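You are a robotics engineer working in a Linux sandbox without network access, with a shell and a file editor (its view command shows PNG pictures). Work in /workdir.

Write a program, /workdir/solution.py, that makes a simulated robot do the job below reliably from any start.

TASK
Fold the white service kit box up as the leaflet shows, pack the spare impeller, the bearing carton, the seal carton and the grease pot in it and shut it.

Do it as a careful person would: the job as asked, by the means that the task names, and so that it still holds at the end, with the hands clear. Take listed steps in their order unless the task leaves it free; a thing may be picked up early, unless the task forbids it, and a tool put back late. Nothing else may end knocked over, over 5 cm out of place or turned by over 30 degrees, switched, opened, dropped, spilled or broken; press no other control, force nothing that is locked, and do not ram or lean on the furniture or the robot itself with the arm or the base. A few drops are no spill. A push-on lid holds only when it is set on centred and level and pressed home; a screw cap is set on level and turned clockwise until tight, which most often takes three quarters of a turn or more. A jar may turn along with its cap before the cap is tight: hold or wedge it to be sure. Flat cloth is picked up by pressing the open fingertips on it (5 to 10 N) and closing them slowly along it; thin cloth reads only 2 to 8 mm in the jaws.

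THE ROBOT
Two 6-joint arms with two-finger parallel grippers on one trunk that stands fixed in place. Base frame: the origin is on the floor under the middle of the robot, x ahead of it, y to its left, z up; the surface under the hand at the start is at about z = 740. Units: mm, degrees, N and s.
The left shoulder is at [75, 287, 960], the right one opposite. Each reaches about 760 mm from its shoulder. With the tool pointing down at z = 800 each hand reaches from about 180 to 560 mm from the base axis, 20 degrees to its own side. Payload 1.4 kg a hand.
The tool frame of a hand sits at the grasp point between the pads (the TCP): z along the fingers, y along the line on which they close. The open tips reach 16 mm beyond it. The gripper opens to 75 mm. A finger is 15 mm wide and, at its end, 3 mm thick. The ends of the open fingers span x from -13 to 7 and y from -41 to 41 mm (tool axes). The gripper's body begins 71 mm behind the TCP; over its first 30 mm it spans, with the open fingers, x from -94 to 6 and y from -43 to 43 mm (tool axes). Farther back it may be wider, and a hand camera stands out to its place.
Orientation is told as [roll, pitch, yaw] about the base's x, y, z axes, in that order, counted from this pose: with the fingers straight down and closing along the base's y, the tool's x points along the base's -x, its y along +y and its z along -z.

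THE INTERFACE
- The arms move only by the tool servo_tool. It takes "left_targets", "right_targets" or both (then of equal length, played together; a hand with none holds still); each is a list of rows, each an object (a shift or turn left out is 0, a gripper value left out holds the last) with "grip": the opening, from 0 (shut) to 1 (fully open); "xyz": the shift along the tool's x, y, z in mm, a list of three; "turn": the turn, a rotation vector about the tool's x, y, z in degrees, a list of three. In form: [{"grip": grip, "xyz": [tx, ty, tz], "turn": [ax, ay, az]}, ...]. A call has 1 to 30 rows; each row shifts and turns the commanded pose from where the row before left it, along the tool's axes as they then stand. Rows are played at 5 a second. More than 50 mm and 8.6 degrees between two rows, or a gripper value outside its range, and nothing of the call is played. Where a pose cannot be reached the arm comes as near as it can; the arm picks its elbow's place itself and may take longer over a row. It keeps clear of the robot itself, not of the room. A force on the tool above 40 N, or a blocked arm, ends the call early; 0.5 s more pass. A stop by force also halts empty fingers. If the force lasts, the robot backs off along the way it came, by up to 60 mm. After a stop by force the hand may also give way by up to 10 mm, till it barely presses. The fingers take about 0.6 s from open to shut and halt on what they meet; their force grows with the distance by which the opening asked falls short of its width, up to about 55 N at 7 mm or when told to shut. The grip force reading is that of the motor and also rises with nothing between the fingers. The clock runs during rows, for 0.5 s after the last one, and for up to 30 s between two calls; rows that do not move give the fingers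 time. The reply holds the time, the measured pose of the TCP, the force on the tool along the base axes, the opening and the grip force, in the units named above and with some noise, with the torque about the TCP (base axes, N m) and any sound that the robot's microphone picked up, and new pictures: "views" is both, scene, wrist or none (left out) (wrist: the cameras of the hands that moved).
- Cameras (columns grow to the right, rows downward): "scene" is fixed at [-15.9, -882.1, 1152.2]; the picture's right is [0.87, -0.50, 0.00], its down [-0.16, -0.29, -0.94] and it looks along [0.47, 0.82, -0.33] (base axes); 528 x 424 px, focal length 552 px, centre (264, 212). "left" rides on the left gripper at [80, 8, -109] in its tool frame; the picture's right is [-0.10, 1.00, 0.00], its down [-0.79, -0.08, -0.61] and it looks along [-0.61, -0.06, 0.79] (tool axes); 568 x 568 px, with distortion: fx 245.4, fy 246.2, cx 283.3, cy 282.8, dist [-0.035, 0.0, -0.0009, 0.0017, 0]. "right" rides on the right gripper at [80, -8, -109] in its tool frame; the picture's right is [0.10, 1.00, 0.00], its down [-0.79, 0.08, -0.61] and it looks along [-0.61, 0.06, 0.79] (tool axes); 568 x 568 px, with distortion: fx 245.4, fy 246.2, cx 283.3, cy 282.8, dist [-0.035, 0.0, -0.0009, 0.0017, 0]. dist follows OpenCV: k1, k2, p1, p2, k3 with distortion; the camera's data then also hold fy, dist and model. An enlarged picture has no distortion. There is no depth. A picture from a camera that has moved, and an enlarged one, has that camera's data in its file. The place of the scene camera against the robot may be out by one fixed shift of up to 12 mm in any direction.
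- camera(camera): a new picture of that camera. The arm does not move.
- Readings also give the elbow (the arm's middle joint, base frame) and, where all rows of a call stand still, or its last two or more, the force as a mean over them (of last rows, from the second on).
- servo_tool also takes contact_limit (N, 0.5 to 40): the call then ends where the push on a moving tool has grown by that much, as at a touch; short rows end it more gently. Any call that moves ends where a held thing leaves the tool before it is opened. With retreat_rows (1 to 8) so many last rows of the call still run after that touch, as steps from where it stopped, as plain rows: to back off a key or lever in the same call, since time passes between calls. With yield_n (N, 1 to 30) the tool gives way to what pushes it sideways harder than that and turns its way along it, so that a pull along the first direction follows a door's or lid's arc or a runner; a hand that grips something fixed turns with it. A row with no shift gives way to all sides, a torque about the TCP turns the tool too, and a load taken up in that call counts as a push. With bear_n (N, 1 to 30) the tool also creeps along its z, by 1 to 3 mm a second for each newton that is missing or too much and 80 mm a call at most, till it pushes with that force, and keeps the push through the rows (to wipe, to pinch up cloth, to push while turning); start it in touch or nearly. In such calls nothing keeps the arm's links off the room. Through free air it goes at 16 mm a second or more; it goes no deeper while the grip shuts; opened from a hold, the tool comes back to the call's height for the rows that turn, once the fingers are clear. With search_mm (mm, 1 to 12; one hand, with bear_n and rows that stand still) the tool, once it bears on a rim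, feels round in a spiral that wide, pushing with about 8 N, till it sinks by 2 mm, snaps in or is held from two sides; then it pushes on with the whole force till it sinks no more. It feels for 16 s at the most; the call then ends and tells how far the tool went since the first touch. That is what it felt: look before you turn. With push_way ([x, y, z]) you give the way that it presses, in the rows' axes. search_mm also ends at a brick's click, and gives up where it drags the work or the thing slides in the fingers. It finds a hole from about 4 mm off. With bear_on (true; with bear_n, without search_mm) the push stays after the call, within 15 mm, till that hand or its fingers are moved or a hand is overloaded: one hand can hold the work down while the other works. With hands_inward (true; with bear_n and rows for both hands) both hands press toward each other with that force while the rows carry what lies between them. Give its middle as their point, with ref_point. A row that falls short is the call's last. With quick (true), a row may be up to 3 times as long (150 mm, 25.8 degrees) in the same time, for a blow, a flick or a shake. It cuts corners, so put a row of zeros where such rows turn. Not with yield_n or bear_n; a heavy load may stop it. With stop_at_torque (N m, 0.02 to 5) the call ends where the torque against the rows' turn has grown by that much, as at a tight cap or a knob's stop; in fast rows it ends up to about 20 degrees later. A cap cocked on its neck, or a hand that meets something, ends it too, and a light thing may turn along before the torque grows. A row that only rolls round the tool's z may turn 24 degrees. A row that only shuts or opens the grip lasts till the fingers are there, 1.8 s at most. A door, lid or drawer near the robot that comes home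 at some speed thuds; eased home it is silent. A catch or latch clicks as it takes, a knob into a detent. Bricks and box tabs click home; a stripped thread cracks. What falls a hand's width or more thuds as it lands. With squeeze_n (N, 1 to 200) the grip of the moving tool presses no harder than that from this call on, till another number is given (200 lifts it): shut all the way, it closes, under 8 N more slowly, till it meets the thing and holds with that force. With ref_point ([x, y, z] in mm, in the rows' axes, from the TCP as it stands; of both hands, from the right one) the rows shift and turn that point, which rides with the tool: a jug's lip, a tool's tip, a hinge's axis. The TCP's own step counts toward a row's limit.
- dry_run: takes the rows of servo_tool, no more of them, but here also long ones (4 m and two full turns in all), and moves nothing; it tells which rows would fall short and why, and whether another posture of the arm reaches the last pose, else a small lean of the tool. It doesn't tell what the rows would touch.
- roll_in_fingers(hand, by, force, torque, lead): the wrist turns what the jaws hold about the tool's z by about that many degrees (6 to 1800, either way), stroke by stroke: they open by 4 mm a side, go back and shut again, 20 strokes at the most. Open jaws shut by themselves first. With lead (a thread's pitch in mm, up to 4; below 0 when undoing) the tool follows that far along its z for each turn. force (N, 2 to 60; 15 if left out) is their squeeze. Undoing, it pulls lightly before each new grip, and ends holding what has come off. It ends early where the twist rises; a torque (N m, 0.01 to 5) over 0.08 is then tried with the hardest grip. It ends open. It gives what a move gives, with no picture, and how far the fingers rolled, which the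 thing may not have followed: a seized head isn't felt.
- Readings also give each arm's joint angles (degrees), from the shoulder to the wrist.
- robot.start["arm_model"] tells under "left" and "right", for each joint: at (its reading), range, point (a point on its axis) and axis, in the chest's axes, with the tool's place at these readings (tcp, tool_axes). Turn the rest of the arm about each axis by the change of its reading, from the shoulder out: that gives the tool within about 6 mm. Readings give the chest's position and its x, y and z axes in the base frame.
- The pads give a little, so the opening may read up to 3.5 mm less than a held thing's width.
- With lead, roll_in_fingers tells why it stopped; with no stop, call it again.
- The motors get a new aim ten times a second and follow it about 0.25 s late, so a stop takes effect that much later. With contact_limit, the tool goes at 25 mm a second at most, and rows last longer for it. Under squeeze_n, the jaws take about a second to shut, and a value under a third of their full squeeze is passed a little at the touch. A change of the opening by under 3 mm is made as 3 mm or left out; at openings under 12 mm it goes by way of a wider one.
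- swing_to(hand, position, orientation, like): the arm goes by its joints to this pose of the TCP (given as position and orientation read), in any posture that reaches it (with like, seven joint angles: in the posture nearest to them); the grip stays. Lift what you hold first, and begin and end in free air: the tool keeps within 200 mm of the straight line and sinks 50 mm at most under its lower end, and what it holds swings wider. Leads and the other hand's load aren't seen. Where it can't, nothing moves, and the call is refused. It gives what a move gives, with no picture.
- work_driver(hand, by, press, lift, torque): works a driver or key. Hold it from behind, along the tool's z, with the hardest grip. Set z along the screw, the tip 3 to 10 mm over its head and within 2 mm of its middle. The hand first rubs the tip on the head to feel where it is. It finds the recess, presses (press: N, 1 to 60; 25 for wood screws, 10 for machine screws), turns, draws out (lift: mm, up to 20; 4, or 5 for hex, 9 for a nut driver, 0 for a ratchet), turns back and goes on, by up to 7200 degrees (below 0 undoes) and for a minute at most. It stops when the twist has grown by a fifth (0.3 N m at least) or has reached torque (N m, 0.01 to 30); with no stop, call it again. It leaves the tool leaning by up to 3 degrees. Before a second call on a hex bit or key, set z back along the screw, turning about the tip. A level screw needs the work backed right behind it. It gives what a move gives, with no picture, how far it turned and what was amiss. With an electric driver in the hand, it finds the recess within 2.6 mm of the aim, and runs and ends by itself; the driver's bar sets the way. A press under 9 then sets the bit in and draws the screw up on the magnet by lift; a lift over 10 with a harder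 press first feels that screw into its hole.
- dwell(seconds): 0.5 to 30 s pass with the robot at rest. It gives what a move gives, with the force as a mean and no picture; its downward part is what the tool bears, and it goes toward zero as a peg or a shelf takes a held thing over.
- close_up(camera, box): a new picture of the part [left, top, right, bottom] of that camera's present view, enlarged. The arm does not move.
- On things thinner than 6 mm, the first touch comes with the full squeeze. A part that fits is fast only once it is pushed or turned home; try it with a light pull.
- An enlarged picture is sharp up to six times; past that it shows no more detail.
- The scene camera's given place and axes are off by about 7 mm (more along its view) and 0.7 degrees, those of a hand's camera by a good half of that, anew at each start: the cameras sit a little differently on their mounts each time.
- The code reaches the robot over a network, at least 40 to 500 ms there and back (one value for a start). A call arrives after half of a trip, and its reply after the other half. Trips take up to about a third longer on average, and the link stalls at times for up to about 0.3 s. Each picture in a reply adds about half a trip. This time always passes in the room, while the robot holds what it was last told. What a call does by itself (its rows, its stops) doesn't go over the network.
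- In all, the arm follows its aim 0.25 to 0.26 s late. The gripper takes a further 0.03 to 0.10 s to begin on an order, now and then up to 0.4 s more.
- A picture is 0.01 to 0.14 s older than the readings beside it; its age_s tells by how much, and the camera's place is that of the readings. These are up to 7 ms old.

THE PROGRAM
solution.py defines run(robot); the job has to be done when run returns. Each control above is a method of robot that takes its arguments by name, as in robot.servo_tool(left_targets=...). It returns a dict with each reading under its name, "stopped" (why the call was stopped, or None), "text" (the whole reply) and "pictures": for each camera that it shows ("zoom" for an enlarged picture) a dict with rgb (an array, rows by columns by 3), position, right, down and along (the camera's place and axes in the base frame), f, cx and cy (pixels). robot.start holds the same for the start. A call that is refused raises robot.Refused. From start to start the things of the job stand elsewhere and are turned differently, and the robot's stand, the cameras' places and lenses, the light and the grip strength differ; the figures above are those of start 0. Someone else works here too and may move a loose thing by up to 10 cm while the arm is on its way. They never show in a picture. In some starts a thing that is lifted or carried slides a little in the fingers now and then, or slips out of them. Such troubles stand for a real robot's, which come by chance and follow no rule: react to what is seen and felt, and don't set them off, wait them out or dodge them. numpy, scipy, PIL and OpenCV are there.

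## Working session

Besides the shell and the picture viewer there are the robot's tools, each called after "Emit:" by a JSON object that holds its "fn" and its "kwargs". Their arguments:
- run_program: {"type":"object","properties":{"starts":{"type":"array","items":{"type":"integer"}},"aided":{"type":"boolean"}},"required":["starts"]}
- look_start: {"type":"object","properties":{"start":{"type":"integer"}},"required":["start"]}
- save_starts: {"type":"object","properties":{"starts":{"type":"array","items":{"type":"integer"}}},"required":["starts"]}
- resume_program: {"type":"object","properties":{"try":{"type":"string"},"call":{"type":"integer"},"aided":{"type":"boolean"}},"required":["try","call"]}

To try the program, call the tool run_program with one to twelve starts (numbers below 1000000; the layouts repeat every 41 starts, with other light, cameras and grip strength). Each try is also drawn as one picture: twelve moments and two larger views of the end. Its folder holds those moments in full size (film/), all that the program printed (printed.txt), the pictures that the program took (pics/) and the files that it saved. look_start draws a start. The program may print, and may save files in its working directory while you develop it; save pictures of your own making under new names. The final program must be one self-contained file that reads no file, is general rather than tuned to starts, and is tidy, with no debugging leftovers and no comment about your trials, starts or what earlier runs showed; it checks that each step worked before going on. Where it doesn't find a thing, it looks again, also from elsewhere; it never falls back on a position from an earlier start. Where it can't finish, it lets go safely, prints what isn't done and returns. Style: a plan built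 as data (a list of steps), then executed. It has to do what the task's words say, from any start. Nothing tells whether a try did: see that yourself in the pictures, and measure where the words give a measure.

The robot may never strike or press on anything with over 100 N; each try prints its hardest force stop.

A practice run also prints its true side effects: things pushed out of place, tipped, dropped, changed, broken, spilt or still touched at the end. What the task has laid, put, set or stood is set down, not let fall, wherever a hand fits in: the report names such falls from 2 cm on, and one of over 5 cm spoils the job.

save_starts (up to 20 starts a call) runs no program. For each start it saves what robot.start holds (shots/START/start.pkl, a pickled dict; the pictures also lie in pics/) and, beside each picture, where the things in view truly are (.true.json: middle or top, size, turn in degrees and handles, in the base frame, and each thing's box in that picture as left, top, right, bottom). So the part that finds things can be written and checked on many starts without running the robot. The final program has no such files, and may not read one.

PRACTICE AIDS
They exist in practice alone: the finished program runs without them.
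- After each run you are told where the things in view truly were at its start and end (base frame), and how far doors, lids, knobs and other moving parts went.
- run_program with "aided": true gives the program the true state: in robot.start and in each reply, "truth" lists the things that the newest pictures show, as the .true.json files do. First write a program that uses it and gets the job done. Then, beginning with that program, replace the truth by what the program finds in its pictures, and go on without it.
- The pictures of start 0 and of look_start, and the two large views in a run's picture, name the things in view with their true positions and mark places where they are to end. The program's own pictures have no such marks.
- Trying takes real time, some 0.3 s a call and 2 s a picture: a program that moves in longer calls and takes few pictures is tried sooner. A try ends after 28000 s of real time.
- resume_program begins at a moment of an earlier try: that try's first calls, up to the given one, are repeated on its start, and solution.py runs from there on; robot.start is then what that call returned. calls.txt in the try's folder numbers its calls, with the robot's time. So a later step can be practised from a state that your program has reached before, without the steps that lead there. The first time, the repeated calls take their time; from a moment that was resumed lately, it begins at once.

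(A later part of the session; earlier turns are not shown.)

```bash
cd /workdir; cat src/p1_geometry.py
```

```text
import re
from contextlib import suppress
from copy import copy, deepcopy
from dataclasses import dataclass, field, replace
from functools import cached_property, partial
from itertools import islice, product

import cv2
import numpy as np
from scipy.ndimage import gaussian_filter, map_coordinates
from scipy.optimize import least_squares
from scipy.spatial.distance import cdist
from scipy.spatial.transform import Rotation

# --------------------------------------------------------------------------- geometry

X, Y, Z = np.eye(3)
HANDS = ("left", "right")
TABLE = 740.0
DOWN = np.diag([-1.0, 1.0, -1.0])       # tool axes at orientation [0, 0, 0]


class Trouble(Exception):
    """A step did not go as planned."""


class OutOfReach(Trouble):
    """The arms can't do a step where the things lie."""


class Rehearsed(Exception):
    """A step that was only thought through has come to its first move."""


def wrapped(a):
    return (a + 180) % 360 - 180


def sind(a):
    return np.sin(np.radians(a))


def cosd(a):
    return np.cos(np.radians(a))


def atand(y, x):
    return np.degrees(np.arctan2(y, x))


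def norm(v):
    return np.linalg.norm(v, axis=-1)


def unit(v):
    v = np.asarray(v, float)
    return v / (norm(v)[..., None] + 1e-12)


def cross(a, b):
    a, b = np.asarray(a, float), np.asarray(b, float)
    return a[..., [1, 2, 0]] * b[..., [2, 0, 1]] - a[..., [2, 0, 1]] * b[..., [1, 2, 0]]


def grid(xs, ys, zs):
    """All combinations of these coordinates, as an array with a last axis of three."""
    return np.stack(np.meshgrid(xs, ys, zs, indexing="ij"), -1).squeeze().astype(float)


def apply(matrices, vectors):
    return (matrices @ np.asarray(vectors)[..., None])[..., 0]


def parts(v):
    """The components along an array's last axis."""
    return np.moveaxis(v, -1, 0)


def turn(axis, degrees):
    """Rotation matrices about a unit axis."""
    x, y, z = axis
    c, s = cosd(degrees)[..., None, None], sind(degrees)[..., None, None]
    return c * np.eye(3) + s * np.array([[0, -z, y], [z, 0, -x], [-y, x, 0]]) + (1 - c) * np.outer(axis, axis)


def spin(vector):
    """Rotation matrix of a rotation vector in degrees."""
    return turn(unit(vector), norm(vector))


def rotvec(matrix):
    return Rotation.from_matrix(matrix).as_rotvec(degrees=True)


def tool_axes(along, toward):
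    """Tool axes with z along `along` and x as near to `toward` as can be."""
    z = unit(along)
    x = unit(toward - z * (z @ toward))
    return np.c_[x, cross(z, x), z]


def segment_gaps(a, b):
    """Distances between the segments of a and those of b (each ... x 2 x 3)."""
    da, db, r = a[..., 1, :] - a[..., 0, :], b[..., 1, :] - b[..., 0, :], a[..., 0, :] - b[..., 0, :]
    aa, bb, ab = (da * da).sum(-1) + 1e-9, (db * db).sum(-1) + 1e-9, (da * db).sum(-1)
    ar, br = (da * r).sum(-1), (db * r).sum(-1)
    s = np.clip((ab * br - ar * bb) / (aa * bb - ab * ab + 1e-6), 0, 1)
    t = np.clip((ab * s + br) / bb, 0, 1)
    s = np.clip((ab * t - ar) / aa, 0, 1)
    return norm(r + da * s[..., None] - db * t[..., None])


# --------------------------------------------------------------------------- the arms

LIMITS = np.array([[-148, 173], [-88, 118], [26, 175], [-88, 88], [2, 178], [-118, 118.0]])
WRIST_TO_TCP = np.array([44, 0, 166.3])
UPPER_ARM, FOREARM, FOREARM_BEND = 264.0, np.hypot(245, 60), atand(60, 245)
STIFFNESS = np.radians([80, 80, 80, 10, 10, 10.0])          # N m a degree
MOST_TORQUE = np.array([12, 12, 12, 3.3, 3.3, 3.3])         # N m, before an arm counts as blocked
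MOST_LAG = 108.0                                            # mm, likewise
FLEX = np.array([0.08, 0.06, 0.06, 0.55, 0.55, 0.55])       # degrees a N m, beyond the motors
BACKLASH = np.array([0.19, 0.07, 0.0, 0.02, 0.09, 0.05])    # degrees
RESTING_BIAS = np.array([0, 0.05, 0.4, -0.1, 0.1, 0])       # degrees
FULL_OPENING = 75.0
TIP = 16.0                                                  # the fingertips' z in the tool frame


def side_of(hand):
    return 1 if hand == "right" else -1


def shoulder(hand):
    return np.array([60, -300.0 * side_of(hand), 960])


def chain(hand, q):
    """TCP, tool axes, joint axes and points on them, for sets of six joint angles."""
    s, (q1, q2, q3, q4, q5, q6) = side_of(hand), parts(q)
    r1 = turn(Z, s * q1)
    p2 = shoulder(hand) + r1 @ [20, 0, 0]
    p3 = p2 + r1 @ turn(Y, q2) @ [0, 0, UPPER_ARM]
    p4 = p3 + r1 @ turn(Y, q2 + q3 - 90) @ [245, 0, 60]
    r4 = r1 @ turn(Y, q2 + q3 + q4 - 180)
    wrist = p4 - r4 @ [0, 0, 74]
    r5 = r4 @ turn(X, -s * (q5 - 90))
    axes = r5 @ turn(Z, -s * q6) @ DOWN
    joints = np.stack([s * r1 @ Z, r1 @ Y, r1 @ Y, r1 @ Y, -s * r4 @ X, -s * r5 @ Z], -2)
    return wrist + axes @ WRIST_TO_TCP, axes, joints, np.stack([shoulder(hand) + 0 * p2, p2, p3, p4, wrist, wrist], -2)


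def joints_for(hand, p, axes):
    """Joint angles for tool poses; beyond the arm's length the elbow comes out straight."""
    s, (x, y, z) = side_of(hand), parts(p - axes @ WRIST_TO_TCP - shoulder(hand))
    heading = atand(y, x)
    m = turn(Z, -heading) @ axes @ DOWN
    pitch = atand(m[..., 0, 2], m[..., 2, 2])
    r, z = np.hypot(x, y) - 20 + 74 * sind(pitch), z + 74 * cosd(pitch)
    c = (r * r + z * z - UPPER_ARM ** 2 - FOREARM ** 2) / (2 * UPPER_ARM * FOREARM)
    bend = np.degrees(np.arccos(np.clip(c, -1, 1)))
    q2 = atand(r, z) - atand(FOREARM * sind(bend), UPPER_ARM + FOREARM * cosd(bend))
    q3 = bend + FOREARM_BEND
    roll = np.degrees(np.arcsin(np.clip(m[..., 1, 2], -1, 1)))
    return np.stack([s * heading, q2, q3, pitch - q2 - q3 + 180, 90 + s * roll, -s * atand(m[..., 1, 0], m[..., 1, 1])], -1)


def joint_room(q):
    return np.minimum(q - LIMITS[:, 0], LIMITS[:, 1] - q).min(-1)


def weight_torque(links):
    """The torque of the arm's own weight at each joint, N m."""
    _, axes, joints, at = links
    centres = np.array([(at[1] + at[2]) / 2, (at[2] + at[3]) / 2, (at[3] + at[4]) / 2,
                        at[4] + axes @ [0, 0, 20], at[4] + axes @ [8, 0, 85]])
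    borne = np.triu(np.ones((6, 5)), -1) * [1.5, 1.0, 0.45, 0.4, 0.7] * 9.8e-3
    levers = borne @ centres - borne.sum(1)[:, None] * at
    return (cross(levers, -Z) * joints).sum(1)


def friction(links):
    """How far each joint trails its command in motion, in degrees."""
    reach = norm((links[3][..., 4, :] - links[3][..., 0, :])[..., :2])
    return np.array([0.3, 0.3, 1.0, 1.0, 1.05, 1.1]) + reach[..., None] * np.eye(6)[1] / 330


FINGER = [((3, 2, 14), (0, 7, -45), 4), ((-3, 2, 14), (-36, 4, -17), 3), ((-36, 4, -17), (-88, 6, -42), 6), ((-8, 4, -5), (-25, 9, -45), 7)]
PALM = [((-5, -42, -68), (-5, 42, -68), 12), ((-45, -42, -68), (-45, 42, -68), 12), ((-84, -42, -62), (-84, 42, -62), 10),
        ((-46, 0, -110), (-43, 0, -180), 30), ((0, 0, -105), (86, 0, -118), 8), ((86, -8, -116), (86, 8, -116), 14)]
JAW = np.repeat([-1, 1, 0], [len(FINGER), len(FINGER), len(PALM)])      # the side to which each part of the hand opens
HAND_SEGMENTS = np.array([part[:2] for part in FINGER * 2 + PALM], float) * np.where(JAW[:, None, None] < 0, [1, -1, 1], 1)
RADII = np.array([part[2] for part in FINGER * 2 + PALM] + [31, 48, 50, 42.0])
BEAD_SHARES = np.linspace(0, 1, 5)
BEAD_RADII, ON_FINGER = RADII.repeat(len(BEAD_SHARES)), (np.arange(len(RADII)) < 2 * len(FINGER)).repeat(len(BEAD_SHARES))


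def arm_capsules(hand, q, opening):
    """The arm as segments, to be taken with RADII: fingers, palm, wrist motors, forearm and upper arm."""
    p, axes, joints, at = chain(hand, q)
    local = HAND_SEGMENTS + np.multiply.outer(np.multiply.outer(opening / 2, JAW), [Y, Y])
    segments = local @ axes.swapaxes(-1, -2)[..., None, :, :] + p[..., None, None, :]
    _, upper, elbow, knuckle, wrist, _ = np.moveaxis(at, -2, 0)
    motor, up = wrist - 68 * side_of(hand) * joints[..., 4, :], unit(knuckle - wrist)
    above = unit(60 * (knuckle - elbow) + 245 * cross(knuckle - elbow, joints[..., 1, :]))
    links = np.stack([motor - 10 * up, motor + 27 * up, knuckle, knuckle, knuckle + 7 * above, elbow + 64 * above, elbow, upper], -2)
    return np.concatenate([segments, links.reshape(*links.shape[:-2], 4, 2, 3)], -3)


def body_room(segments):
    """Clearance from the robot's own platform and trunk."""
    x, y, z = parts(segments[..., :-2, :, :])
    platform = np.hypot(np.maximum(x - 172, 0), np.maximum(z - 868, 0))
    shoulders = np.hypot(x - 70, abs(y) - 300) - 62
    return (np.min([platform, shoulders, x - 105], 0) - RADII[:-2, None]).min((-1, -2))


def arm_gaps(a, b, first=0):
    """Clearances between two arms, from their capsule `first` on."""
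    gaps = segment_gaps(a[..., first:, None, :, :], b[..., None, first:, :, :]) - RADII[first:, None] - RADII[first:]
    return gaps.min((-1, -2))


def arm_room(a, b):
    """The least clearance between any pose of one arm and any of the other."""
    (a, radii_a), (b, radii_b) = ((s.reshape(-1, 2, 3), np.resize(RADII, s.size // 6)) for s in (a, b))
    apart = cdist(a.mean(1), b.mean(1)) - radii_a[:, None] - radii_b
    i, k = np.nonzero(apart - norm(a[:, 1] - a[:, 0])[:, None] / 2 - norm(b[:, 1] - b[:, 0]) / 2 <= apart.min() + 1e-6)
    return (segment_gaps(a[i], b[k]) - radii_a[i] - radii_b[k]).min()


def beads(segments):
    """Capsules as rows of balls, to be taken with BEAD_RADII."""
    points = segments[..., :1, :] + np.diff(segments, axis=-2) * BEAD_SHARES[:, None]
    return points.reshape(*segments.shape[:-3], -1, 3)


# --------------------------------------------------------------------------- the bench and the kit

LEAFLET_WIDTH, LEAFLET_HEIGHT, LEAFLET_DEPTH, LEAFLET_LEAN = 430.0, 290.0, 170.0, 24.0


@dataclass
class Bench:
    """The x of the table's near edge, the place (x, y, yaw) of the leaflet's foot and bare spots aside."""
    edge: float
    leaflet: np.ndarray
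    spots: np.ndarray = None

    def leaflet_room(self, points):
        """Distance from the leaflet, which leans back on its stand."""
        x, y, z = parts((points - [*self.leaflet[:2], TABLE]) @ turn(Z, self.leaflet[2]))
        return np.max([z * sind(LEAFLET_LEAN) - x * cosd(LEAFLET_LEAN), x - LEAFLET_DEPTH,
                       abs(y) - LEAFLET_WIDTH / 2, z - LEAFLET_HEIGHT], 0)


@dataclass(eq=False)
class Item:
    """A thing to pack. Its coloured part reaches from `foot` up to its top."""
    name: str
    colour: str
    width: float
    height: float
    square: bool
    foot: float = 0.0
    place: np.ndarray = None    # the middle of its underside
    yaw: float = 0.0
    inside: np.ndarray = None   # its place in the box's frame, while it lies in the tray
    missed: tuple = ()          # places at which it was sought in vain

    def settle(self, place, box):
        in_tray = box.angle("front wall") > 80 and (abs(box.local(place)[:2]) < PANEL["base"].outline.max(0)).all()
        self.place, self.inside = place, box.local(place) if in_tray else None

    def lose(self):
        self.missed += () if self.place is None else (self.place,)
        self.place = self.inside = None

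    def top(self, share):
        """Points on its top, at this share of the way from the middle to the rim."""
        return self.place + (self.corners()[1::2] - self.place) * [share, share, 1]

    def corners(self):
        """Points that span its coloured part."""
        count, radius = (4, self.width / 2 ** 0.5) if self.square else (24, self.width / 2)
        angles = self.yaw + 45 + np.arange(count) * 360 / count
        return self.place + np.array([(radius * cosd(a), radius * sind(a), z) for a in angles for z in (self.foot, self.height)])

    def distances(self, points):
        x, y, z = parts((points - self.place) @ turn(Z, self.yaw))
        aside = np.maximum(abs(x), abs(y)) if self.square else np.hypot(x, y)
        return np.maximum(aside - self.width / 2, z - self.height)


KIT = [Item("impeller", "black", 54, 18, False), Item("bearing carton", "green", 50, 17, True),
       Item("seal carton", "orange", 42, 19, True), Item("grease pot", "red", 45, 18, False, foot=13)]


# --------------------------------------------------------------------------- the box

CARD = 3.0


@dataclass
class Panel:
    """A panel of the flat blank: u to the box's right, v toward the lid, from the base's middle."""
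    name: str
    parent: str
    outline: list           # the first two points lie on the crease
    creases: tuple = (0,)   # the outline's sides that are creases; the others are cut

    def __post_init__(self):
        self.outline = np.array(self.outline, float)
        flat = np.c_[self.outline, np.full(len(self.outline), CARD / 2)]
        self.hinge = (flat[0] + flat[1]) / 2
        along, inward = unit(flat[1] - flat[0]), flat.mean(0) - self.hinge
        self.out = unit(inward - along * (inward @ along))
        self.axis = cross(self.out, Z)
        sides = np.roll(flat, -1, 0) - flat
        self.normals = unit(cross(sides, Z)) * np.sign(cross(sides[0], inward)[2])
        self.corners = flat
        self.width = ((flat - self.hinge) @ self.out).max()


def both_ways(half):
    """A whole outline from its right half, which begins on the crease."""
    return [(-half[0][0], half[0][1])] + half + [(-u, v) for u, v in half[:0:-1]]


def make_panels():
    panels = [
        Panel("base", None, both_ways([(96.5, -86.6), (96.5, 86.5)]), (0, 1, 2, 3)),
        Panel("front wall", "base", both_ways([(96.5, -86.6), (96.5, -137.7)]), (0, 2)),
        Panel("wall top", "front wall", both_ways([(94.5, -137.7), (94, -144.5)]), (0, 2)),
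        Panel("inner wall", "wall top", both_ways([(94, -144.5), (90.8, -192.8)])),
        Panel("back wall", "base", both_ways([(96.5, 86.5), (96.5, 137.5)]), (0, 2)),
        Panel("lid", "back wall", both_ways([(92, 137.5), (92, 300.4)]), (0, 1, 2, 3)),
        Panel("flap", "lid", both_ways([(86.7, 300.4), (75.1, 343)]))]
    wing = [(92, 294), (92, 143), (99.7, 145.5), (108.1, 151.1), (116.9, 160.4), (125.1, 173.4),
            (134.2, 190.6), (134.1, 277.7)]
    ear = [(145.4, 83), (98.7, 83), (98.7, 142.2), (135.7, 142.2), (145.4, 122)]
    for name, s in (("right", 1), ("left", -1)):
        panels += [
            Panel(name + " side", "base", np.array([(96.5, -83), (96.5, 83), (147.4, 83), (147.4, -83)]) * [s, 1], (0, 1, 3)),
            Panel(name + " front ear", name + " side", np.array(ear) * [s, -1]),
            Panel(name + " back ear", name + " side", np.array(ear) * [s, 1]),
            Panel(name + " wing", "lid", np.array(wing) * [s, 1])]
    return panels


PANELS = make_panels()
INDEX = {panel.name: i for i, panel in enumerate(PANELS)}
PANEL = {panel.name: panel for panel in PANELS}
RIM_NORMALS = np.array([np.resize(panel.normals, (8, 3)).T for panel in PANELS])
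RIM_LEVELS = np.array([np.resize((panel.corners * panel.normals).sum(1), 8) for panel in PANELS])


class Box:
    """The box with its place on the table (x, y, yaw), its creases' angles and the panel on which it lies."""

    def __init__(self, place, angles, lying="base"):
        self.place, self.angles = np.array(place, float), np.array(angles, float)
        self.axes, self.variants = turn(Z, place[2]), {}
        self.origin = np.array([place[0], place[1], TABLE])
        turns, shifts = [self.axes], [self.origin]
        for panel, angle in zip(PANELS[1:], self.angles[1:]):
            i, fold = INDEX[panel.parent], turn(panel.axis, angle)
            turns.append(turns[i] @ fold)
            shifts.append(shifts[i] + turns[i] @ (panel.hinge - fold @ panel.hinge))
        level = self.axes @ turns[INDEX[lying]].T
        self.turns, self.shifts = level @ turns, self.origin + (shifts - shifts[INDEX[lying]]) @ level.T

    def angle(self, name):
        return self.angles[INDEX[name]]

    def folded(self, angles):
        """The box with other angles at these creases; "place" and "lying" may be given too."""
        key = tuple(angles.items())
        if key not in self.variants:
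            changed = [angles.get(panel.name, angle) for panel, angle in zip(PANELS, self.angles)]
            self.variants[key] = Box(angles.get("place", self.place), changed, angles.get("lying", "base"))
        return self.variants[key]

    def point(self, uvz, panel="base"):
        i = INDEX[panel]
        return np.asarray(uvz, float) @ self.turns[i].T + self.shifts[i]

    def way(self, uvz, panel="base"):
        return self.turns[INDEX[panel]] @ np.asarray(uvz, float)

    def corners(self, names=INDEX):
        return np.concatenate([self.point(PANEL[name].corners, name) for name in names])

    def local(self, point):
        return (point - self.origin) @ self.axes

    def beyond_rims(self, local):
        """How far points given in each panel's own frame lie outside its outline."""
        return (local @ RIM_NORMALS - RIM_LEVELS[:, None]).max(2)

    def hits(self, eye, points):
        """For each panel and each ray from the eye, where they meet: 1 is at the point, inf is never."""
        start, ray = (eye - self.shifts)[:, None] @ self.turns, (points - eye) @ self.turns
        t = (CARD / 2 - start[..., 2]) / np.where(abs(ray[..., 2]) < 1e-6, 1e-6, ray[..., 2])
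        return np.where((self.beyond_rims(start + ray * t[..., None]) <= 0) & (t > 0), t, np.inf)

    def distances(self, points):
        """Distance of each point from each panel."""
        local = (points - self.shifts[:, None]) @ self.turns
        return np.hypot(np.maximum(self.beyond_rims(local), 0), local[..., 2] - CARD / 2) - CARD / 2

    def clearances(self, points, radii, ignored):
        """How far balls keep from the panels, but for those that each one may ignore; far ones count as 25 mm off."""
        corners, radii = self.corners(), np.broadcast_to(radii, points.shape[:-1])
        near = np.maximum(corners.min(0) - points, points - corners.max(0)).max(-1) < radii + 25
        gaps = np.full(near.shape, 25.0)
        gaps[near] = np.where(np.broadcast_to(ignored, (*near.shape, len(PANELS)))[near].T, 25, self.distances(points[near]) - radii[near]).min(0)
        return np.minimum(gaps, 25)
```

```bash
cd /workdir; cat dev/dv.py; echo -----; cat dev/fake.py; echo ------; cat dev/sc2.py; echo -----; cat dev/ed.py; cat dev/ck.py | head -40
```

```text
"""development helpers: counting robot, checkpoints, truth printing, overlays"""
import sys,pickle,os,time,traceback; sys.path.insert(0,'/workdir/dev')
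from core import *
import core
np.set_printoptions(precision=1,suppress=True,linewidth=170)
SH={'':'box','right side':'RS','left side':'LS','right front ear':'RFE','left front ear':'LFE','right back ear':'RBE','left back ear':'LBE','front wall':'FW','wall top':'WT','inner wall':'IW','back wall':'BW','lid':'LID','lid flap':'FL','right lid wing':'RW','left lid wing':'LW'}
PN={'RS':'right side','LS':'left side','RFE':'right front ear','LFE':'left front ear','RBE':'right back ear','LBE':'left back ear','FW':'front wall','WT':'wall top','IW':'inner wall','BW':'back wall','LID':'lid','FL':'flap','RW':'right wing','LW':'left wing'}
AB={v:k for k,v in PN.items()}
def angles(r):
    o={}
    for t in r.get('truth',[]):
        n=t['name'][22:]
        if t['name'].startswith('white') and n in SH: o[SH[n]]=t['now'] if 'now' in t else (*t['centre'],t['yaw'],t['tilt'])
    return o
def things(r): return {i.name:(*t['centre'],t['yaw'],t['tilt']) for t in r.get('truth',[]) for i in KIT if t['name'].endswith(i.name) and not t['name'].startswith('goal') and 'centre' in t}
def log(*a): open('log.txt','a').write(' '.join(map(str,a)).replace('np.float64','')+'\n')
f0=lambda v:','.join(f'{c:.0f}' for c in v).replace('-0,','0,')
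class Count:
    def __init__(s,robot,n=0): s._r=robot; s.n=n; s.start=robot.start; s.Refused=robot.Refused; s.last=robot.start; s.true=angles(robot.start); s.things=things(robot.start)
    def __getattr__(s,k):
        f=getattr(s._r,k)
        def g(**kw):
            s.n+=1; r=f(**kw); s.last=r
            s.true.update(angles(r)); s.things.update(things(r))
            if r.get('stopped') or (k=='servo_tool' and 'short' in r['text']): log('ODD',s.n,r.get('stopped'),[l for l in r['text'].split('\n') if 'short' in l])
            snd=re.findall('heard:.*',r.get('text',''))
            if snd: log('SOUND',s.n,snd)
            return r
        return g
def small(v):
    v=copy(v); v.rgb=v.rgb.astype(np.uint8); v.masks={}; v.__dict__.pop('red',None); v.__dict__.pop('bright',None); return v
def big(v): v.rgb=v.rgb.astype(np.float32); return v
def save(rig,name):
    d={k:v for k,v in rig.__dict__.items() if k!='robot'}; d['reply']={k:v for k,v in rig.reply.items() if k!='pictures'}
    d['first']={k:small(v) for k,v in rig.first.items()}
    for v in d['first'].values(): v.rgb=v.arms=None
    os.makedirs('ck',exist_ok=True); pickle.dump((rig.robot.n,d,rig.robot.true),open(f'ck/{rig.robot.n}.pkl','wb'))
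def load(robot,run,call):
    import glob
    n,d,true=pickle.load(open(glob.glob(f'/workdir/runs/{run}*/ck/{call}.pkl')[0],'rb')); rig=Rig.__new__(Rig); rig.__dict__={"caution":{"other arm":0,"body":0},**d}; rig.robot=Count(robot,n); rig.robot.true={**true,**rig.robot.true}
    return rig
def snap(rig,c=(0,0,30),half=60):
    u=rig.first['scene'].project(rig.box.point(c)); x0=np.clip(u[0]-half*1.245,0,528-2.49*half); y0=np.clip(u[1]-half,0,424-2*half)
    rig.robot.close_up(camera='scene',box=[int(x0),int(y0),int(x0+2.49*half),int(y0+2*half)])
def overlay(view,name):
    im=cv2.resize(np.clip(view.rgb[...,::-1],0,255).astype(np.uint8),None,fx=1.25,fy=1.25)
    if hasattr(view,'marks'):
        for u,g in zip(view.project(view.marks[0]),view.marks[1]): cv2.circle(im,tuple(int(c*1.25+.6) for c in u),1,(0,200,0) if g else (0,0,255),-1)
    if name: os.makedirs('fit',exist_ok=True); cv2.imwrite(f'fit/{name}.jpg',im)
    return im
RIG=[None]; LAST={}; CHEAT=[False]
def install():
  _see=Belief.see_box
  def see(self,view,unsure=()):
    r=_see(self,view,unsure)
    if not unsure and RIG[0]: overlay(view,f'{RIG[0].robot.n:04d}_{view.source[0]}_{int(100*(r or 0))}')
    return r
  Belief.see_box=see
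  _play=Rig.play
  def play(self,poses,rows_per_call,*pa,**o):
    try: _play(self,poses,rows_per_call,*pa,**o)
    finally:
        B=self.box; s=f'{self.robot.n} {sys._getframe(3 if sys._getframe(2).f_code.co_name=="go" else 2).f_code.co_name[:9]}'
        for h in poses:
            a=self.aim[h]; p,R=self.pose(h)
            s+=f' {h[0]}@{f0(B.local(self.where(h)))} e{f0(B.axes.T@(self.where(h)-a.p))} r{f0(B.axes.T@rotvec(R@a.axes.T))} F{f0(B.axes.T@self.felt(h))} w{self.opening(h):.0f}/{self.reply[h+"_finger_force"]:.0f}'
        for k,v in angles(self.robot.last).items():
            if k=='box':
                if k not in LAST or max(abs(np.subtract(v,LAST[k])))>1.5: s+=f' box{f0(v)}'; LAST[k]=v
            elif abs(v-LAST.get(k,0))>1.2: s+=f' {k}={v:.0f}'; LAST[k]=v
        for k,v in things(self.robot.last).items():
            if k in LAST and max(abs(np.subtract(v,LAST[k])))>3: s+=f' {k[:3]}{f0(v)}'
            LAST[k]=v
        log(s)
  Rig.play=play
  def look(self,hand):
    v=self.view(hand); b=deepcopy(self.belief); share=self.belief.see_box(v)
    if share is not None and share<.65: os.makedirs('obs',exist_ok=True); pickle.dump((b,[small(v)],b.box,[],dict(self.robot.true)),open(f'obs/look{self.robot.n:04d}.pkl','wb')); log('LOOK',self.robot.n,f'{share:.2f}')
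    if share is not None and share<.4: raise Trouble("the box is not where it was")
  Rig.look=look
  _cp=Rig.choose_pair; _ch=Rig.choose
  def rnd(r): return re.sub(r'(\d\.\d)\d+',r'\1',str(r))
  def cp(self,*a): r=_cp(self,*a); self.rehearsing or log('  pair',rnd(r)); return r
  def ch(self,*a): r=_ch(self,*a); self.rehearsing or log('  choose',rnd(r)); return r
  Rig.choose_pair=cp; Rig.choose=ch
  _fb=core.fit_box
  def fb(belief,views,before,unsure):
    rig=RIG[0]; os.makedirs('obs',exist_ok=True); pickle.dump((belief,[small(v) for v in views],before,unsure,dict(rig.robot.true)),open(f'obs/{rig.robot.n:04d}.pkl','wb'))
    r=_fb(belief,views,before,unsure); rig.share=r[0]; return r
  core.fit_box=fb
  _in=core.inspect
  def ins(rig,likely):
    try: _in(rig,likely)
    finally:
        B=rig.box; T=rig.robot.true; o=[]; bad=False
        for k,v in sorted(T.items()):
            if k=='box': o.append('@'+f0((v[0],v[1],v[3]))+' d'+f0(change_to(Box((v[0],v[1],v[3]),B.angles),B.place))+(f' tilt{v[4]}' if v[4] else '')); continue
            b=B.angle(PN[k])
            if PN[k] in likely or abs(b-v)>4: o.append(f'{k}={v:.0f}'+(f'/{b:.0f}' if abs(b-v)>2 else ''))
            if CHEAT[0] and abs(b-v)>5: rig.belief.expect(PN[k],v,1)
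        if 'box' not in T or not rig.robot.last.get('truth'): o=['@'+f0(B.place)]+[f'{AB[k]}~{B.angle(k):.0f}' for k in likely]
        log('SEEN',rig.robot.n,f't{rig.reply["time"]:.0f} s{getattr(rig,"share",0):.2f}',*o)
    save(rig,'')
  core.inspect=ins
  _pf=core.perform
  def pf(rig,step): log('STEP',rig.robot.n,step.name); return _pf(rig,step)
  core.perform=pf
  _si=core.sight_item
  def si(rig,hand,item):
    r=_si(rig,hand,item); t=rig.robot.things.get(item.name)
    log('ITEM',rig.robot.n,item.name[:4],hand[0],'none' if r is None else f'off{r:.0f}',item.place is not None and '@'+f0(item.place),t and item.place is not None and f'd{f0(item.place[:2]-t[:2])} y{(item.yaw-t[3]+45)%90-45:.0f} tilt{t[4]}'); return r
  core.sight_item=si
  _fi=core.fit_item
  def fi(view,item):
    os.makedirs('obs',exist_ok=True); pickle.dump((small(view),item,RIG[0].robot.things.get(item.name)),open(f'obs/item{RIG[0].robot.n:04d}.pkl','wb')); return _fi(view,item)
  core.fit_item=fi
  core.print=lambda *a: log('SAYS',RIG[0].robot.n,*a)
def begin(robot):
    install(); rig=RIG[0]=Rig(Count(robot)); survey(rig); T=rig.robot.things; b=rig.robot.true.get('box')
    log('SURVEY',rig.robot.n,f't{rig.reply["time"]:.0f}',int(rig.bench.edge),f0(rig.bench.leaflet),b and 'd'+f0(change_to(Box((b[0],b[1],b[3]),rig.box.angles),rig.box.place)),*[i.name[:3]+('-' if i.place is None else f0(i.place[:2]-T[i.name][:2]) if i.name in T else '?') for i in rig.items])
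    save(rig,''); return rig
def resume(robot,run,call):
    install(); rig=RIG[0]=load(robot,run,call); return rig
def carry_on(rig,first=0,last=99):
    plan=core.make_plan(rig)
    try:
        for k,st in enumerate(plan):
            if first<=k<=last and not core.perform(rig,st): log('FAILED',k,st.name); return False
    except Exception: log('CRASH',traceback.format_exc()); return False
    log('END',rig.robot.n,rig.reply['time']); return True
def filming(rig,fn,where,half=40):
    old=Rig.play
    def p(self,poses,*a,**k):
        old(self,poses,*a,**k)
        if fn in (sys._getframe(3).f_code.co_name,sys._getframe(2).f_code.co_name): snap(self,where(self),half)
    Rig.play=p
-----
"""offline dry run of the whole plan: ideal arms, no pictures. usage: fake.py STARTS [first last]"""
import sys; sys.path.insert(0,'/workdir/dev')
from core import *
import core,pickle,time,traceback,json,glob
np.set_printoptions(precision=0,suppress=True,linewidth=170)
f0=lambda v:','.join(f'{c:.0f}' for c in v)
def truth(s):
    T={}
    for f in glob.glob(f'/workdir/shots/{s}/pics/*.true.json'):
        d=json.load(open(f))
        for t in (d if isinstance(d,list) else d['things']): T[t['name']]=t
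    return T
BENCH={**pickle.load(open('/workdir/dev/bench0.pkl','rb')),**pickle.load(open('/workdir/dev/bench1.pkl','rb'))}
class FR:
    def __init__(s,n): s.start=pickle.load(open(f'/workdir/shots/{n}/start.pkl','rb')); s.start['pictures']={}
    def dwell(s,seconds): s.t+=seconds; return s.start
    t=0
OUT=[]
def who():
    f=sys._getframe(2)
    while f.f_code.co_name in ('go','move','track','land','play','travel','approach','park'): f=f.f_back
    return f.f_code.co_name+str(f.f_lineno)
class FRig(Rig):
    def link_angles(s,hand):
        if hand in s.aim: a=s.aim[hand]; return s.belief.link_angles(hand,a.tcp,a.axes)
        return joints_for(hand,*s.read_pose(hand))
    def opening(s,hand): return s.aim[hand].opening if hand in s.aim else 75
    def look(s,hand): s.robot.t+=1
    def play(s,poses,rows_per_call,persist=0,**o):
        n=len(next(iter(poses.values()))); s.robot.t+=.2*n+1
        C={h:arm_capsules(h,np.array([joints_for(h,p,a) for p,a,g in poses[h]] if h in poses else [joints_for(h,*s.command[h])]*n),np.array([g for p,a,g in poses[h]]) if h in poses else np.full(n,s.opening(h))) for h in HANDS}
        w=who(); g=arm_gaps(C['left'],C['right']).min()
        if g<LEAST_GAP-2: OUT.append(f'{w}:gap{g:.0f}')
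        for h in poses:
            b=body_room(C[h]).min(); l=(s.bench.leaflet_room(beads(C[h]))-BEAD_RADII).min()
            if b<-2: OUT.append(f'{w}:body{b:.0f}')
            if l<-5: OUT.append(f'{w}:leaf{l:.0f}')
            s.command[h]=poses[h][-1][:2]
def inspect(rig,likely):
    for k,v in likely.items() if not any('SAYS' in o for o in OUT) else (): rig.belief.expect(k,v,1)
    look_round(rig)
def look_round(rig):
    for hand in sorted(HANDS,key=lambda hand:-rig.aim[hand].p[2]): rig.park(hand)
    rig.robot.t+=2; return []
core.inspect=inspect; core.look_round=look_round; core.spot_items=lambda rig,views:0; core.sight_item=lambda rig,hand,item:0
core.print=lambda *a: OUT.append('SAYS '+' '.join(map(str,a)).split(': ')[-1][:50])
for name in ('carry','drag','set_aside'):
    def wrap(f,name=name):
        def g(rig,*a):
            r=f(rig,*a); OUT.append(name[0]+(f0(rig.box.place) if name!='set_aside' else ':'+a[0].name[:3])); return r
        return g
    setattr(core,name,wrap(getattr(core,name)))
def mk(n):
    T=truth(n); rig=FRig(FR(n)); b=T['white service kit box']; rig.belief.x[PLACE]=*b['centre'][:2],b['yaw']
    B=BENCH[n]; rig.bench=Bench(B.edge,B.leaflet); P=grid(np.arange(B.edge+44,900,24),np.arange(-590,591,24),TABLE).reshape(-1,3)
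    for it in rig.items:
        t=[t for k,t in T.items() if k.endswith(it.name) and not k.startswith('goal')][0]; it.place=np.r_[t['centre'][:2],TABLE]; it.yaw=t['yaw']; P=P[it.distances(P)>42]
    rig.bench.spots=P[rig.bench.leaflet_room(P)>42]; return rig
if __name__=='__main__':
    for n in eval(sys.argv[1]):
        t0=time.time(); rig=mk(n); line=f'== {n} e{rig.bench.edge:.0f} L{f0(rig.bench.leaflet)} @{f0(rig.box.place)}'
        try:
            for k,st in enumerate(make_plan(rig)):
                if len(sys.argv)>2 and k>int(sys.argv[2]): break
                OUT.clear(); st.tries=min(st.tries,2 if st.stance is None else 1); ok=core.perform(rig,st)
                st.stance and len(OUT)==1 and OUT[0][0]=='c' and abs(change_to(rig.box,st.stance)).max()<1 and OUT.clear()
                if OUT: line+=f' |{k} '+' '.join(dict.fromkeys(OUT))
                if not ok: line+=' FAILED'; break
        except Exception: line+=traceback.format_exc()[-700:]
        print(line,f'sim{rig.robot.t:.0f} cpu{time.time()-t0:.0f}',flush=True)
------
"""sc2.py STEP xs ys yaws : margins of a plan step over stances"""
from off2 import *
rig=mk(edge=237,leaf=(800,0,0))
for i,st in enumerate(walk(rig)):
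    if i==int(sys.argv[1]): break
print(st.name,st.stance)
for x in eval(sys.argv[2]):
  for yaw in eval(sys.argv[4]): print(x,yaw,*[br(pr(rig,st,(x,y,yaw))) for y in eval(sys.argv[3])],flush=True)
-----
def sub(f,a,b,n=1):
    import glob
    f=glob.glob('/workdir/src/'+f+'*')[0] if '/' not in f else '/workdir/'+f
    s=open(f).read(); assert s.count(a)==n,(f,a,s.count(a))
    open(f,'w').write(s.replace(a,b))
def swap(f,name,new):
    """replace a whole def (top level or method) by new text"""
    import glob,re
    f=glob.glob('/workdir/src/'+f+'*')[0]; s=open(f).read()
    m=re.search(r'^( *)def '+name+r'\(.*?(?=\n+\1(?:def |class |@|# |[A-Z_]+ ?[=,])|\n+(?:def |class |@|# -|[A-Z_]+ ?[=,])|\n*\Z)',s,re.S|re.M); assert m,name
    open(f,'w').write(s[:m.start()]+new.strip('\n')+s[m.end():])
"""offline rig from a checkpoint"""
from fake import *
import fake
def ck(run,call,cls=FRig):
    n,d,true=pickle.load(open(glob.glob(f'/workdir/runs/{run}/ck/{call}.pkl')[0],'rb')); rig=cls.__new__(cls); rig.__dict__={"caution":{"other arm":0,"body":0},**d}; rig.robot=FR(0); rig.robot.start=rig.reply; return rig
NM=[f'f{i}' for i in range(8)]+['pa0','pa1','pa2','motor','bracket','cam','J5','J4','fore','upper']
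class Near(FRig):
    def play(s,poses,rows_per_call,persist=0,**o):
        n=len(next(iter(poses.values())))
        C={h:arm_capsules(h,np.array([joints_for(h,p,a) for p,a,g in poses[h]] if h in poses else [joints_for(h,*s.command[h])]*n),np.array([g for p,a,g in poses[h]]) if h in poses else np.full(n,s.opening(h))) for h in HANDS}
        a,b=C['left'],C['right']; G=segment_gaps(a[:,:,None],b[:,None])-RADII[:,None]-RADII; w=who()
        if G.min()<40:
            k=np.unravel_index(G.argmin(),G.shape)[0]; o=np.argsort(G[k].ravel())[:3]; print(w,f'row{k+1}/{n}',*[f'{NM[i//18]}-{NM[i%18]}:{G[k].ravel()[i]:.0f}' for i in o])
        for h in poses:
            s.command[h]=poses[h][-1][:2]
            if body_room(C[h]).min()<15:
                k=body_room(C[h]).argmin(); x=C[h][k][:-2,:,0]-RADII[:-2,None]; i=x.min(1).argmin(); print(w,h,'body',body_room(C[h]).round(),NM[i],C[h][k][i].round().tolist())
```

```bash
cd /workdir; ls runs | tail -14; cat dev/tr; for s in 13 4; do dev/tr 080_start$s 170 2>/dev/null | tail -22 | cut -c1-190; echo; done; cat dev/off2.py
```

```text
079_start19
079_start2
080_start1
080_start13
080_start17
080_start19
080_start23
080_start27
080_start29
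080_start3
080_start35
080_start38
080_start4
080_start9
#!/usr/bin/env python3
"""compact per-step digest of a run's logs: tr RUN [width]"""
import sys,glob,re,itertools
W=int(sys.argv[2]) if len(sys.argv)>2 else 420
for d in sorted(glob.glob('/workdir/runs/'+sys.argv[1]+'*')):
    print('==',d.split('/')[-1]); steps=[['survey',[],0]]
    for l in open(d+'/log.txt'):
        w=l.split()
        if not w: continue
        if w[0]=='STEP': steps.append([w[1]+' '+' '.join(w[2:]).replace('the ',''),[],0])
        elif w[0]=='SAYS': steps[-1][1].append(w[1]+':'+l.split(': ',1)[-1].strip().replace('the ','')[:34]); steps[-1][2]+=9
        elif w[0] in('FAILED','CRASH') or 'Error' in w[0]: steps[-1][1].append(l.strip()[:6 if w[0]=='FAILED' else 90]); steps[-1][2]+=9
        elif w[0]=='ODD' and 'left the tool' not in l: steps[-1][1].append('ODD'+w[1]+' '+' '.join(w[2:])[:40]); steps[-1][2]+=9
        elif w[0]=='SEEN':
            a=[x for x in w[4:] if '=' in x and (not re.match(r'[RL][FB]E',x) or 'ear' in steps[-1][0])]
            if a: steps[-1][1].append(w[1]+'['+' '.join(a[:4])+']'); steps[-1][2]+=1
    for n,ev,bad in steps:
        if bad>2:
            out=[]
            for k,g in itertools.groupby(ev,key=lambda e:re.sub(r'^\d+','',e)): g=list(g); out.append(g[0]+(f'x{len(g)}' if len(g)>1 else ''))
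            s=' '.join(out); print(' #'+n+':',s if len(s)<W else s[:W*2//3]+' … '+s[-W//3:])
== 080_start13
 #123 lift left side: 135:arms can't do that together where  139[LS=0/18] 139:no free way for left arm
 #142 fold left side up: 152:right arm can't reach [536. -15. 7 161[LS=1] 184:left arm can't reach [520.  85. 76 189[LS=0/85] 189:no free way for left arm
 #193 fold left front ear in: 194:no free way for left arm 199[LBE=0/-4 LFE=0/92 LS=0/85] 199:no free way for left arm
 #202 fold right front ear in: 203:no free way for left arm 207[LBE=0/-4 LFE=0/92 LS=-0/85 RFE=-1/92] 207:no free way for left arm
 #210 fold left back ear in: 219:card is not flat in fingers 227[LBE=0 LFE=0/104 LS=-0 RFE=-1/87] 239[LFE=0/103 RFE=-1/88] 249:card is not fla … -0 RFE=-1/87] 330[LBE=-0 LFE=0/103 LS=0 RFE=-

== 080_start4
 #182 fold right side up: ODD211 None ['left hand out of reach, approache 211:a move fell short 221[RS=23] 251[RS=81]
 #458 fold back wall up: 458:there is no place for box at which 464[BW=23/48 LID=-1/42] 464:no free way for left arm
 #468 fold right wing in: 492[BW=22/30 LID=-1/81] 492:box can't be made out 501[BW=22/-15 FL=0 LID=-1/-21 RW=1/-20] 501:there is no place f … -15 FL=0 LID=-1/-21 RW=1/88] 507:no free way for
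 #511 fold left wing in: 511:there is no place for box at which 528[BW=22/92 FL=0 LID=-1/49 LW=0] 528:there is no place for box at which 5 … x at which 593[BW=22/-9 FL=0/73 LID=-1/47 LW=0/-9

"""offline feasibility scans"""
import sys; sys.path.insert(0,'/workdir/dev')
from core import *
import core,pickle,time
np.set_printoptions(precision=1,suppress=True,linewidth=170)
class Done(Exception): pass
class FakeRobot:
    start=pickle.load(open('/workdir/shots/0/start.pkl','rb'))
def least(s,hand,aims): return {k:float(v.min()) for k,v in s.margins(hand,aims,s.box).items()}
class OffRig(Rig):
    def choose(s,path,ways):
        b=s.rank(path,ways); raise Done((b[0].score,b[0].hand,b[0].way,least(s,b[0].hand,b[0].aims)) if b else None)
    def choose_pair(s,path,ways,helping,helps,m):
        try: h,w,hp=Rig.choose_pair(s,path,ways,helping,helps,m)
        except Trouble: raise Done(None)
        a=path(s.box,*w); b=helping(s.box,*hp); gap=arm_room(s.sweep(h,[x for x in a if not x.alone]),s.sweep(other(h),b))-LEAST_GAP
        d={**least(s,h,a),**{'H'+k:v for k,v in least(s,other(h),b).items()},'gap':gap/2,'twist':float(m(stacked(a),stacked(b[:1]))[0])}
        raise Done((soft_min(d.values()),h,(w,hp),d))
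def mk(edge=187,leaf=(720,0,0),place=(400,0,180),cls=OffRig):
    rig=mk.base.get(cls) or mk.base.setdefault(cls,cls(FakeRobot)); rig=copy(rig); rig.belief=Belief(); rig.items=deepcopy(KIT)
    rig.bench=Bench(edge,np.array(leaf,float)); rig.belief.x[PLACE]=place; return rig
mk.base={}
def walk(rig):
    core.find_stance=lambda rig,st: st.stance
    for st in make_plan(rig):
        yield st
        for k,v in st.likely.items(): rig.belief.expect(k,v,1)
def pr(rig,st,place):
    r=copy(rig); r.belief=deepcopy(rig.belief); r.belief.x[PLACE]=place
    try: st.action(r,*st.arguments)
    except Done as d: return d.args[0]
def br(r):
    if r is None: return 'X'.ljust(8)
    k=min(r[3],key=r[3].get); return f'{r[1][0]}{r[3][k]:.0f}{k[:4]}'.ljust(8)
def full(r):
    return 'X' if r is None else re.sub(r'(\d)\.\d+',r'\1',f'{r[0]} {r[1]} {r[2]} '.replace('np.float64','').replace('np.int64','')+' '.join(f'{k}{v:.0f}' for k,v in r[3].items() if v<12))
class Dg(OffRig):
    def one(s,path,ways,hands):
        out=[]
        for hand in hands:
            best=None
            for w in ways:
                m=s.margins(hand,path(s.box,*w),s.box); sc=soft_min(v.min() for v in m.values())
                if best is None or sc>best[0]: best=(round(sc),hand[0],w,{k:(round(v.min()),int(v.argmin())) for k,v in m.items() if v.min()<10})
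            out.append(best)
        return out
    def choose(s,path,ways): raise Done(s.one(path,list(ways),HANDS))
    def choose_pair(s,path,ways,helping,helps,m): raise Done(s.one(path,list(ways),HANDS)+['H']+s.one(helping,list(helps)[::3],HANDS))
def dg(place,angles,f,*a,**k):
    rig=mk(place=place,cls=Dg,**k)
    for n,v in angles.items(): rig.belief.expect(n,v,1)
    try: f(rig,*a)
    except Done as d: print(place,str(d.args[0]).replace('np.float64',''))
def pb(place,angles,f,*a,**k):
    rig=mk(place=place,**k)
    for n,v in angles.items(): rig.belief.expect(n,v,1)
    try: f(rig,*a)
    except Done as d: return d.args[0]
if __name__=='__main__':
    rig=mk(edge=int(sys.argv[2]) if len(sys.argv)>2 else 187); which=eval(sys.argv[1])
    for i,st in enumerate(walk(rig)):
        if st.stance is None or i not in which: continue
        t0=time.time(); print(i,st.name[:24].ljust(24),*[br(pr(rig,st,np.add(st.stance,(dx,0,0)))) for dx in (-40,-20,0,20,40,75)],st.stance[0],f'{(time.time()-t0)/6:.1f}s',flush=True)
```

```bash
cd /workdir; grep -n "" runs/080_start13/log.txt | awk -F: '$2 ~ /^(12[0-9]|13[0-9]|STEP 12|SAYS 13|SEEN 1[23])/' | cut -c1-230 | head -24; echo; grep -E "^(45[0-9]|46[0-4]|STEP 4[3-6]|SAYS 4[56]|SEEN 4[56])" runs/080_start4/log.txt | cut -c1-230 | head -16; ls runs/080_start13/ck runs/080_start4/ck | tr '\n' ' '
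```

```text
94:120 travel l@155,-272,263 e1,2,3 r0,0,0 F1,1,-1 w75/0
95:121 travel r@147,366,266 e-3,0,6 r1,1,-0 F0,-1,0 w75/0
96:SEEN 123 t276 s0.98 RBE=-1 RFE=-1 RS=83 @443,41,179 d-9,5,1
97:STEP 123 lift the left side
99:127 travel r@101,-15,67 e4,-5,-3 r0,0,1 F-2,-2,-1 w30/0
100:129 carry r@96,-28,33 e0,2,-3 r1,0,-0 F-2,-1,-0 w30/0
101:130 pinch r@93,-31,35 e-4,-1,-1 r0,1,-1 F-2,-2,-0 w2/29 box446,41,742,179,0 RS=89
102:131 carry r@163,-15,34 e-3,-1,-2 r0,0,-0 F2,1,1 w2/30 box376,27,742,179,0
103:132 carry r@98,-14,72 e1,-4,2 r-1,0,1 F0,2,0 w30/0 RS=83
104:133 travel r@84,349,261 e0,-1,1 r0,0,0 F0,0,0 w75/0
105:SEEN 135 t298 s0.95 @376,27,179 d-9,4,1
106:SAYS 135 lift the left side: the arms can't do that together where the box lies
107:136 let_go l@91,-286,264 e1,1,2 r0,0,-0 F1,0,-1 w75/0 r@87,350,262 e0,0,1 r0,0,-0 F-1,-2,1 w75/0
108:137 let_go l@93,-285,266 e2,1,2 r0,0,0 F1,1,0 w75/0
109:138 let_go l@90,-323,311 e-14,-11,-3 r-3,4,0 F-1,-1,1 w75/0
110:139 let_go r@87,349,264 e0,0,1 r0,0,0 F-1,-1,1 w75/0
111:SEEN 139 t306 s0.95 LS=0/18 @376,27,179 d-9,4,1
112:SAYS 139 lift the left side: no free way for the left arm

451 tip_up r@-96,17,79 e-1,3,-1 r-1,0,0 F-1,-1,1 w2/30 box405,-2,784,18,30 BW=30
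452 __exit__ l@30,124,81 e3,-1,2 r-1,-1,-0 F0,0,0 w0/42
453 tip_up r@-93,-49,61 e2,3,1 r0,0,0 F0,0,2 w30/0 box411,-16,741,18,0 BW=23
455 travel l@-6,353,261 e-2,0,1 r0,0,-0 F0,0,-1 w75/0
456 travel r@-207,-251,264 e0,3,4 r-1,0,-0 F-1,1,-1 w75/0
SEEN 458 t938 s0.81 BW=23 LID=-1 @411,-16,18 d-14,0,0
STEP 458 fold the back wall up
SAYS 458 fold the back wall up: there is no place for the box at which that can be done
459 let_go l@-13,356,261 e-3,0,-0 r0,0,-0 F1,0,0 w75/0 r@-206,-246,264 e0,4,-0 r0,0,0 F0,2,-0 w75/0
460 let_go r@-205,-242,266 e1,3,2 r-1,0,-0 F-1,1,0 w75/0
461 let_go r@-217,-274,312 e9,-8,-2 r-3,-2,0 F0,-1,1 w75/0
462 let_go l@-16,358,262 e-3,1,1 r0,0,-0 F-2,1,0 w75/0
463 let_go l@5,393,305 e22,7,-5 r2,-6,-0 F1,1,1 w75/0
464 travel r@-206,-248,263 e0,4,3 r0,0,-0 F0,2,-1 w75/0
SEEN 464 t976 s0.81 BW=23/48 LID=-1/42 @411,-16,18 d-14,0,0
SAYS 464 fold the back wall up: no free way for the left arm
runs/080_start13/ck: 123.pkl 135.pkl 161.pkl 173.pkl 227.pkl 239.pkl 258.pkl 277.pkl 296.pkl 313.pkl 32.pkl 330.pkl 45.pkl 63.pkl 93.pkl  runs/080_start4/ck: 110.pkl 122.pkl 152.pkl 164.pkl 182.pkl 194.pkl 221.pkl 251.pkl 263.pkl 281.pkl 299.pkl 311.pkl 329.pkl 33.pkl 347.pkl 365.pkl 392.pkl 426.pkl 438.pkl 458.pkl 501.pkl 528.pkl 537.pkl 556.pkl 565.pkl 584.pkl 593.pkl 62.pkl 80.pkl 92.pkl 
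```

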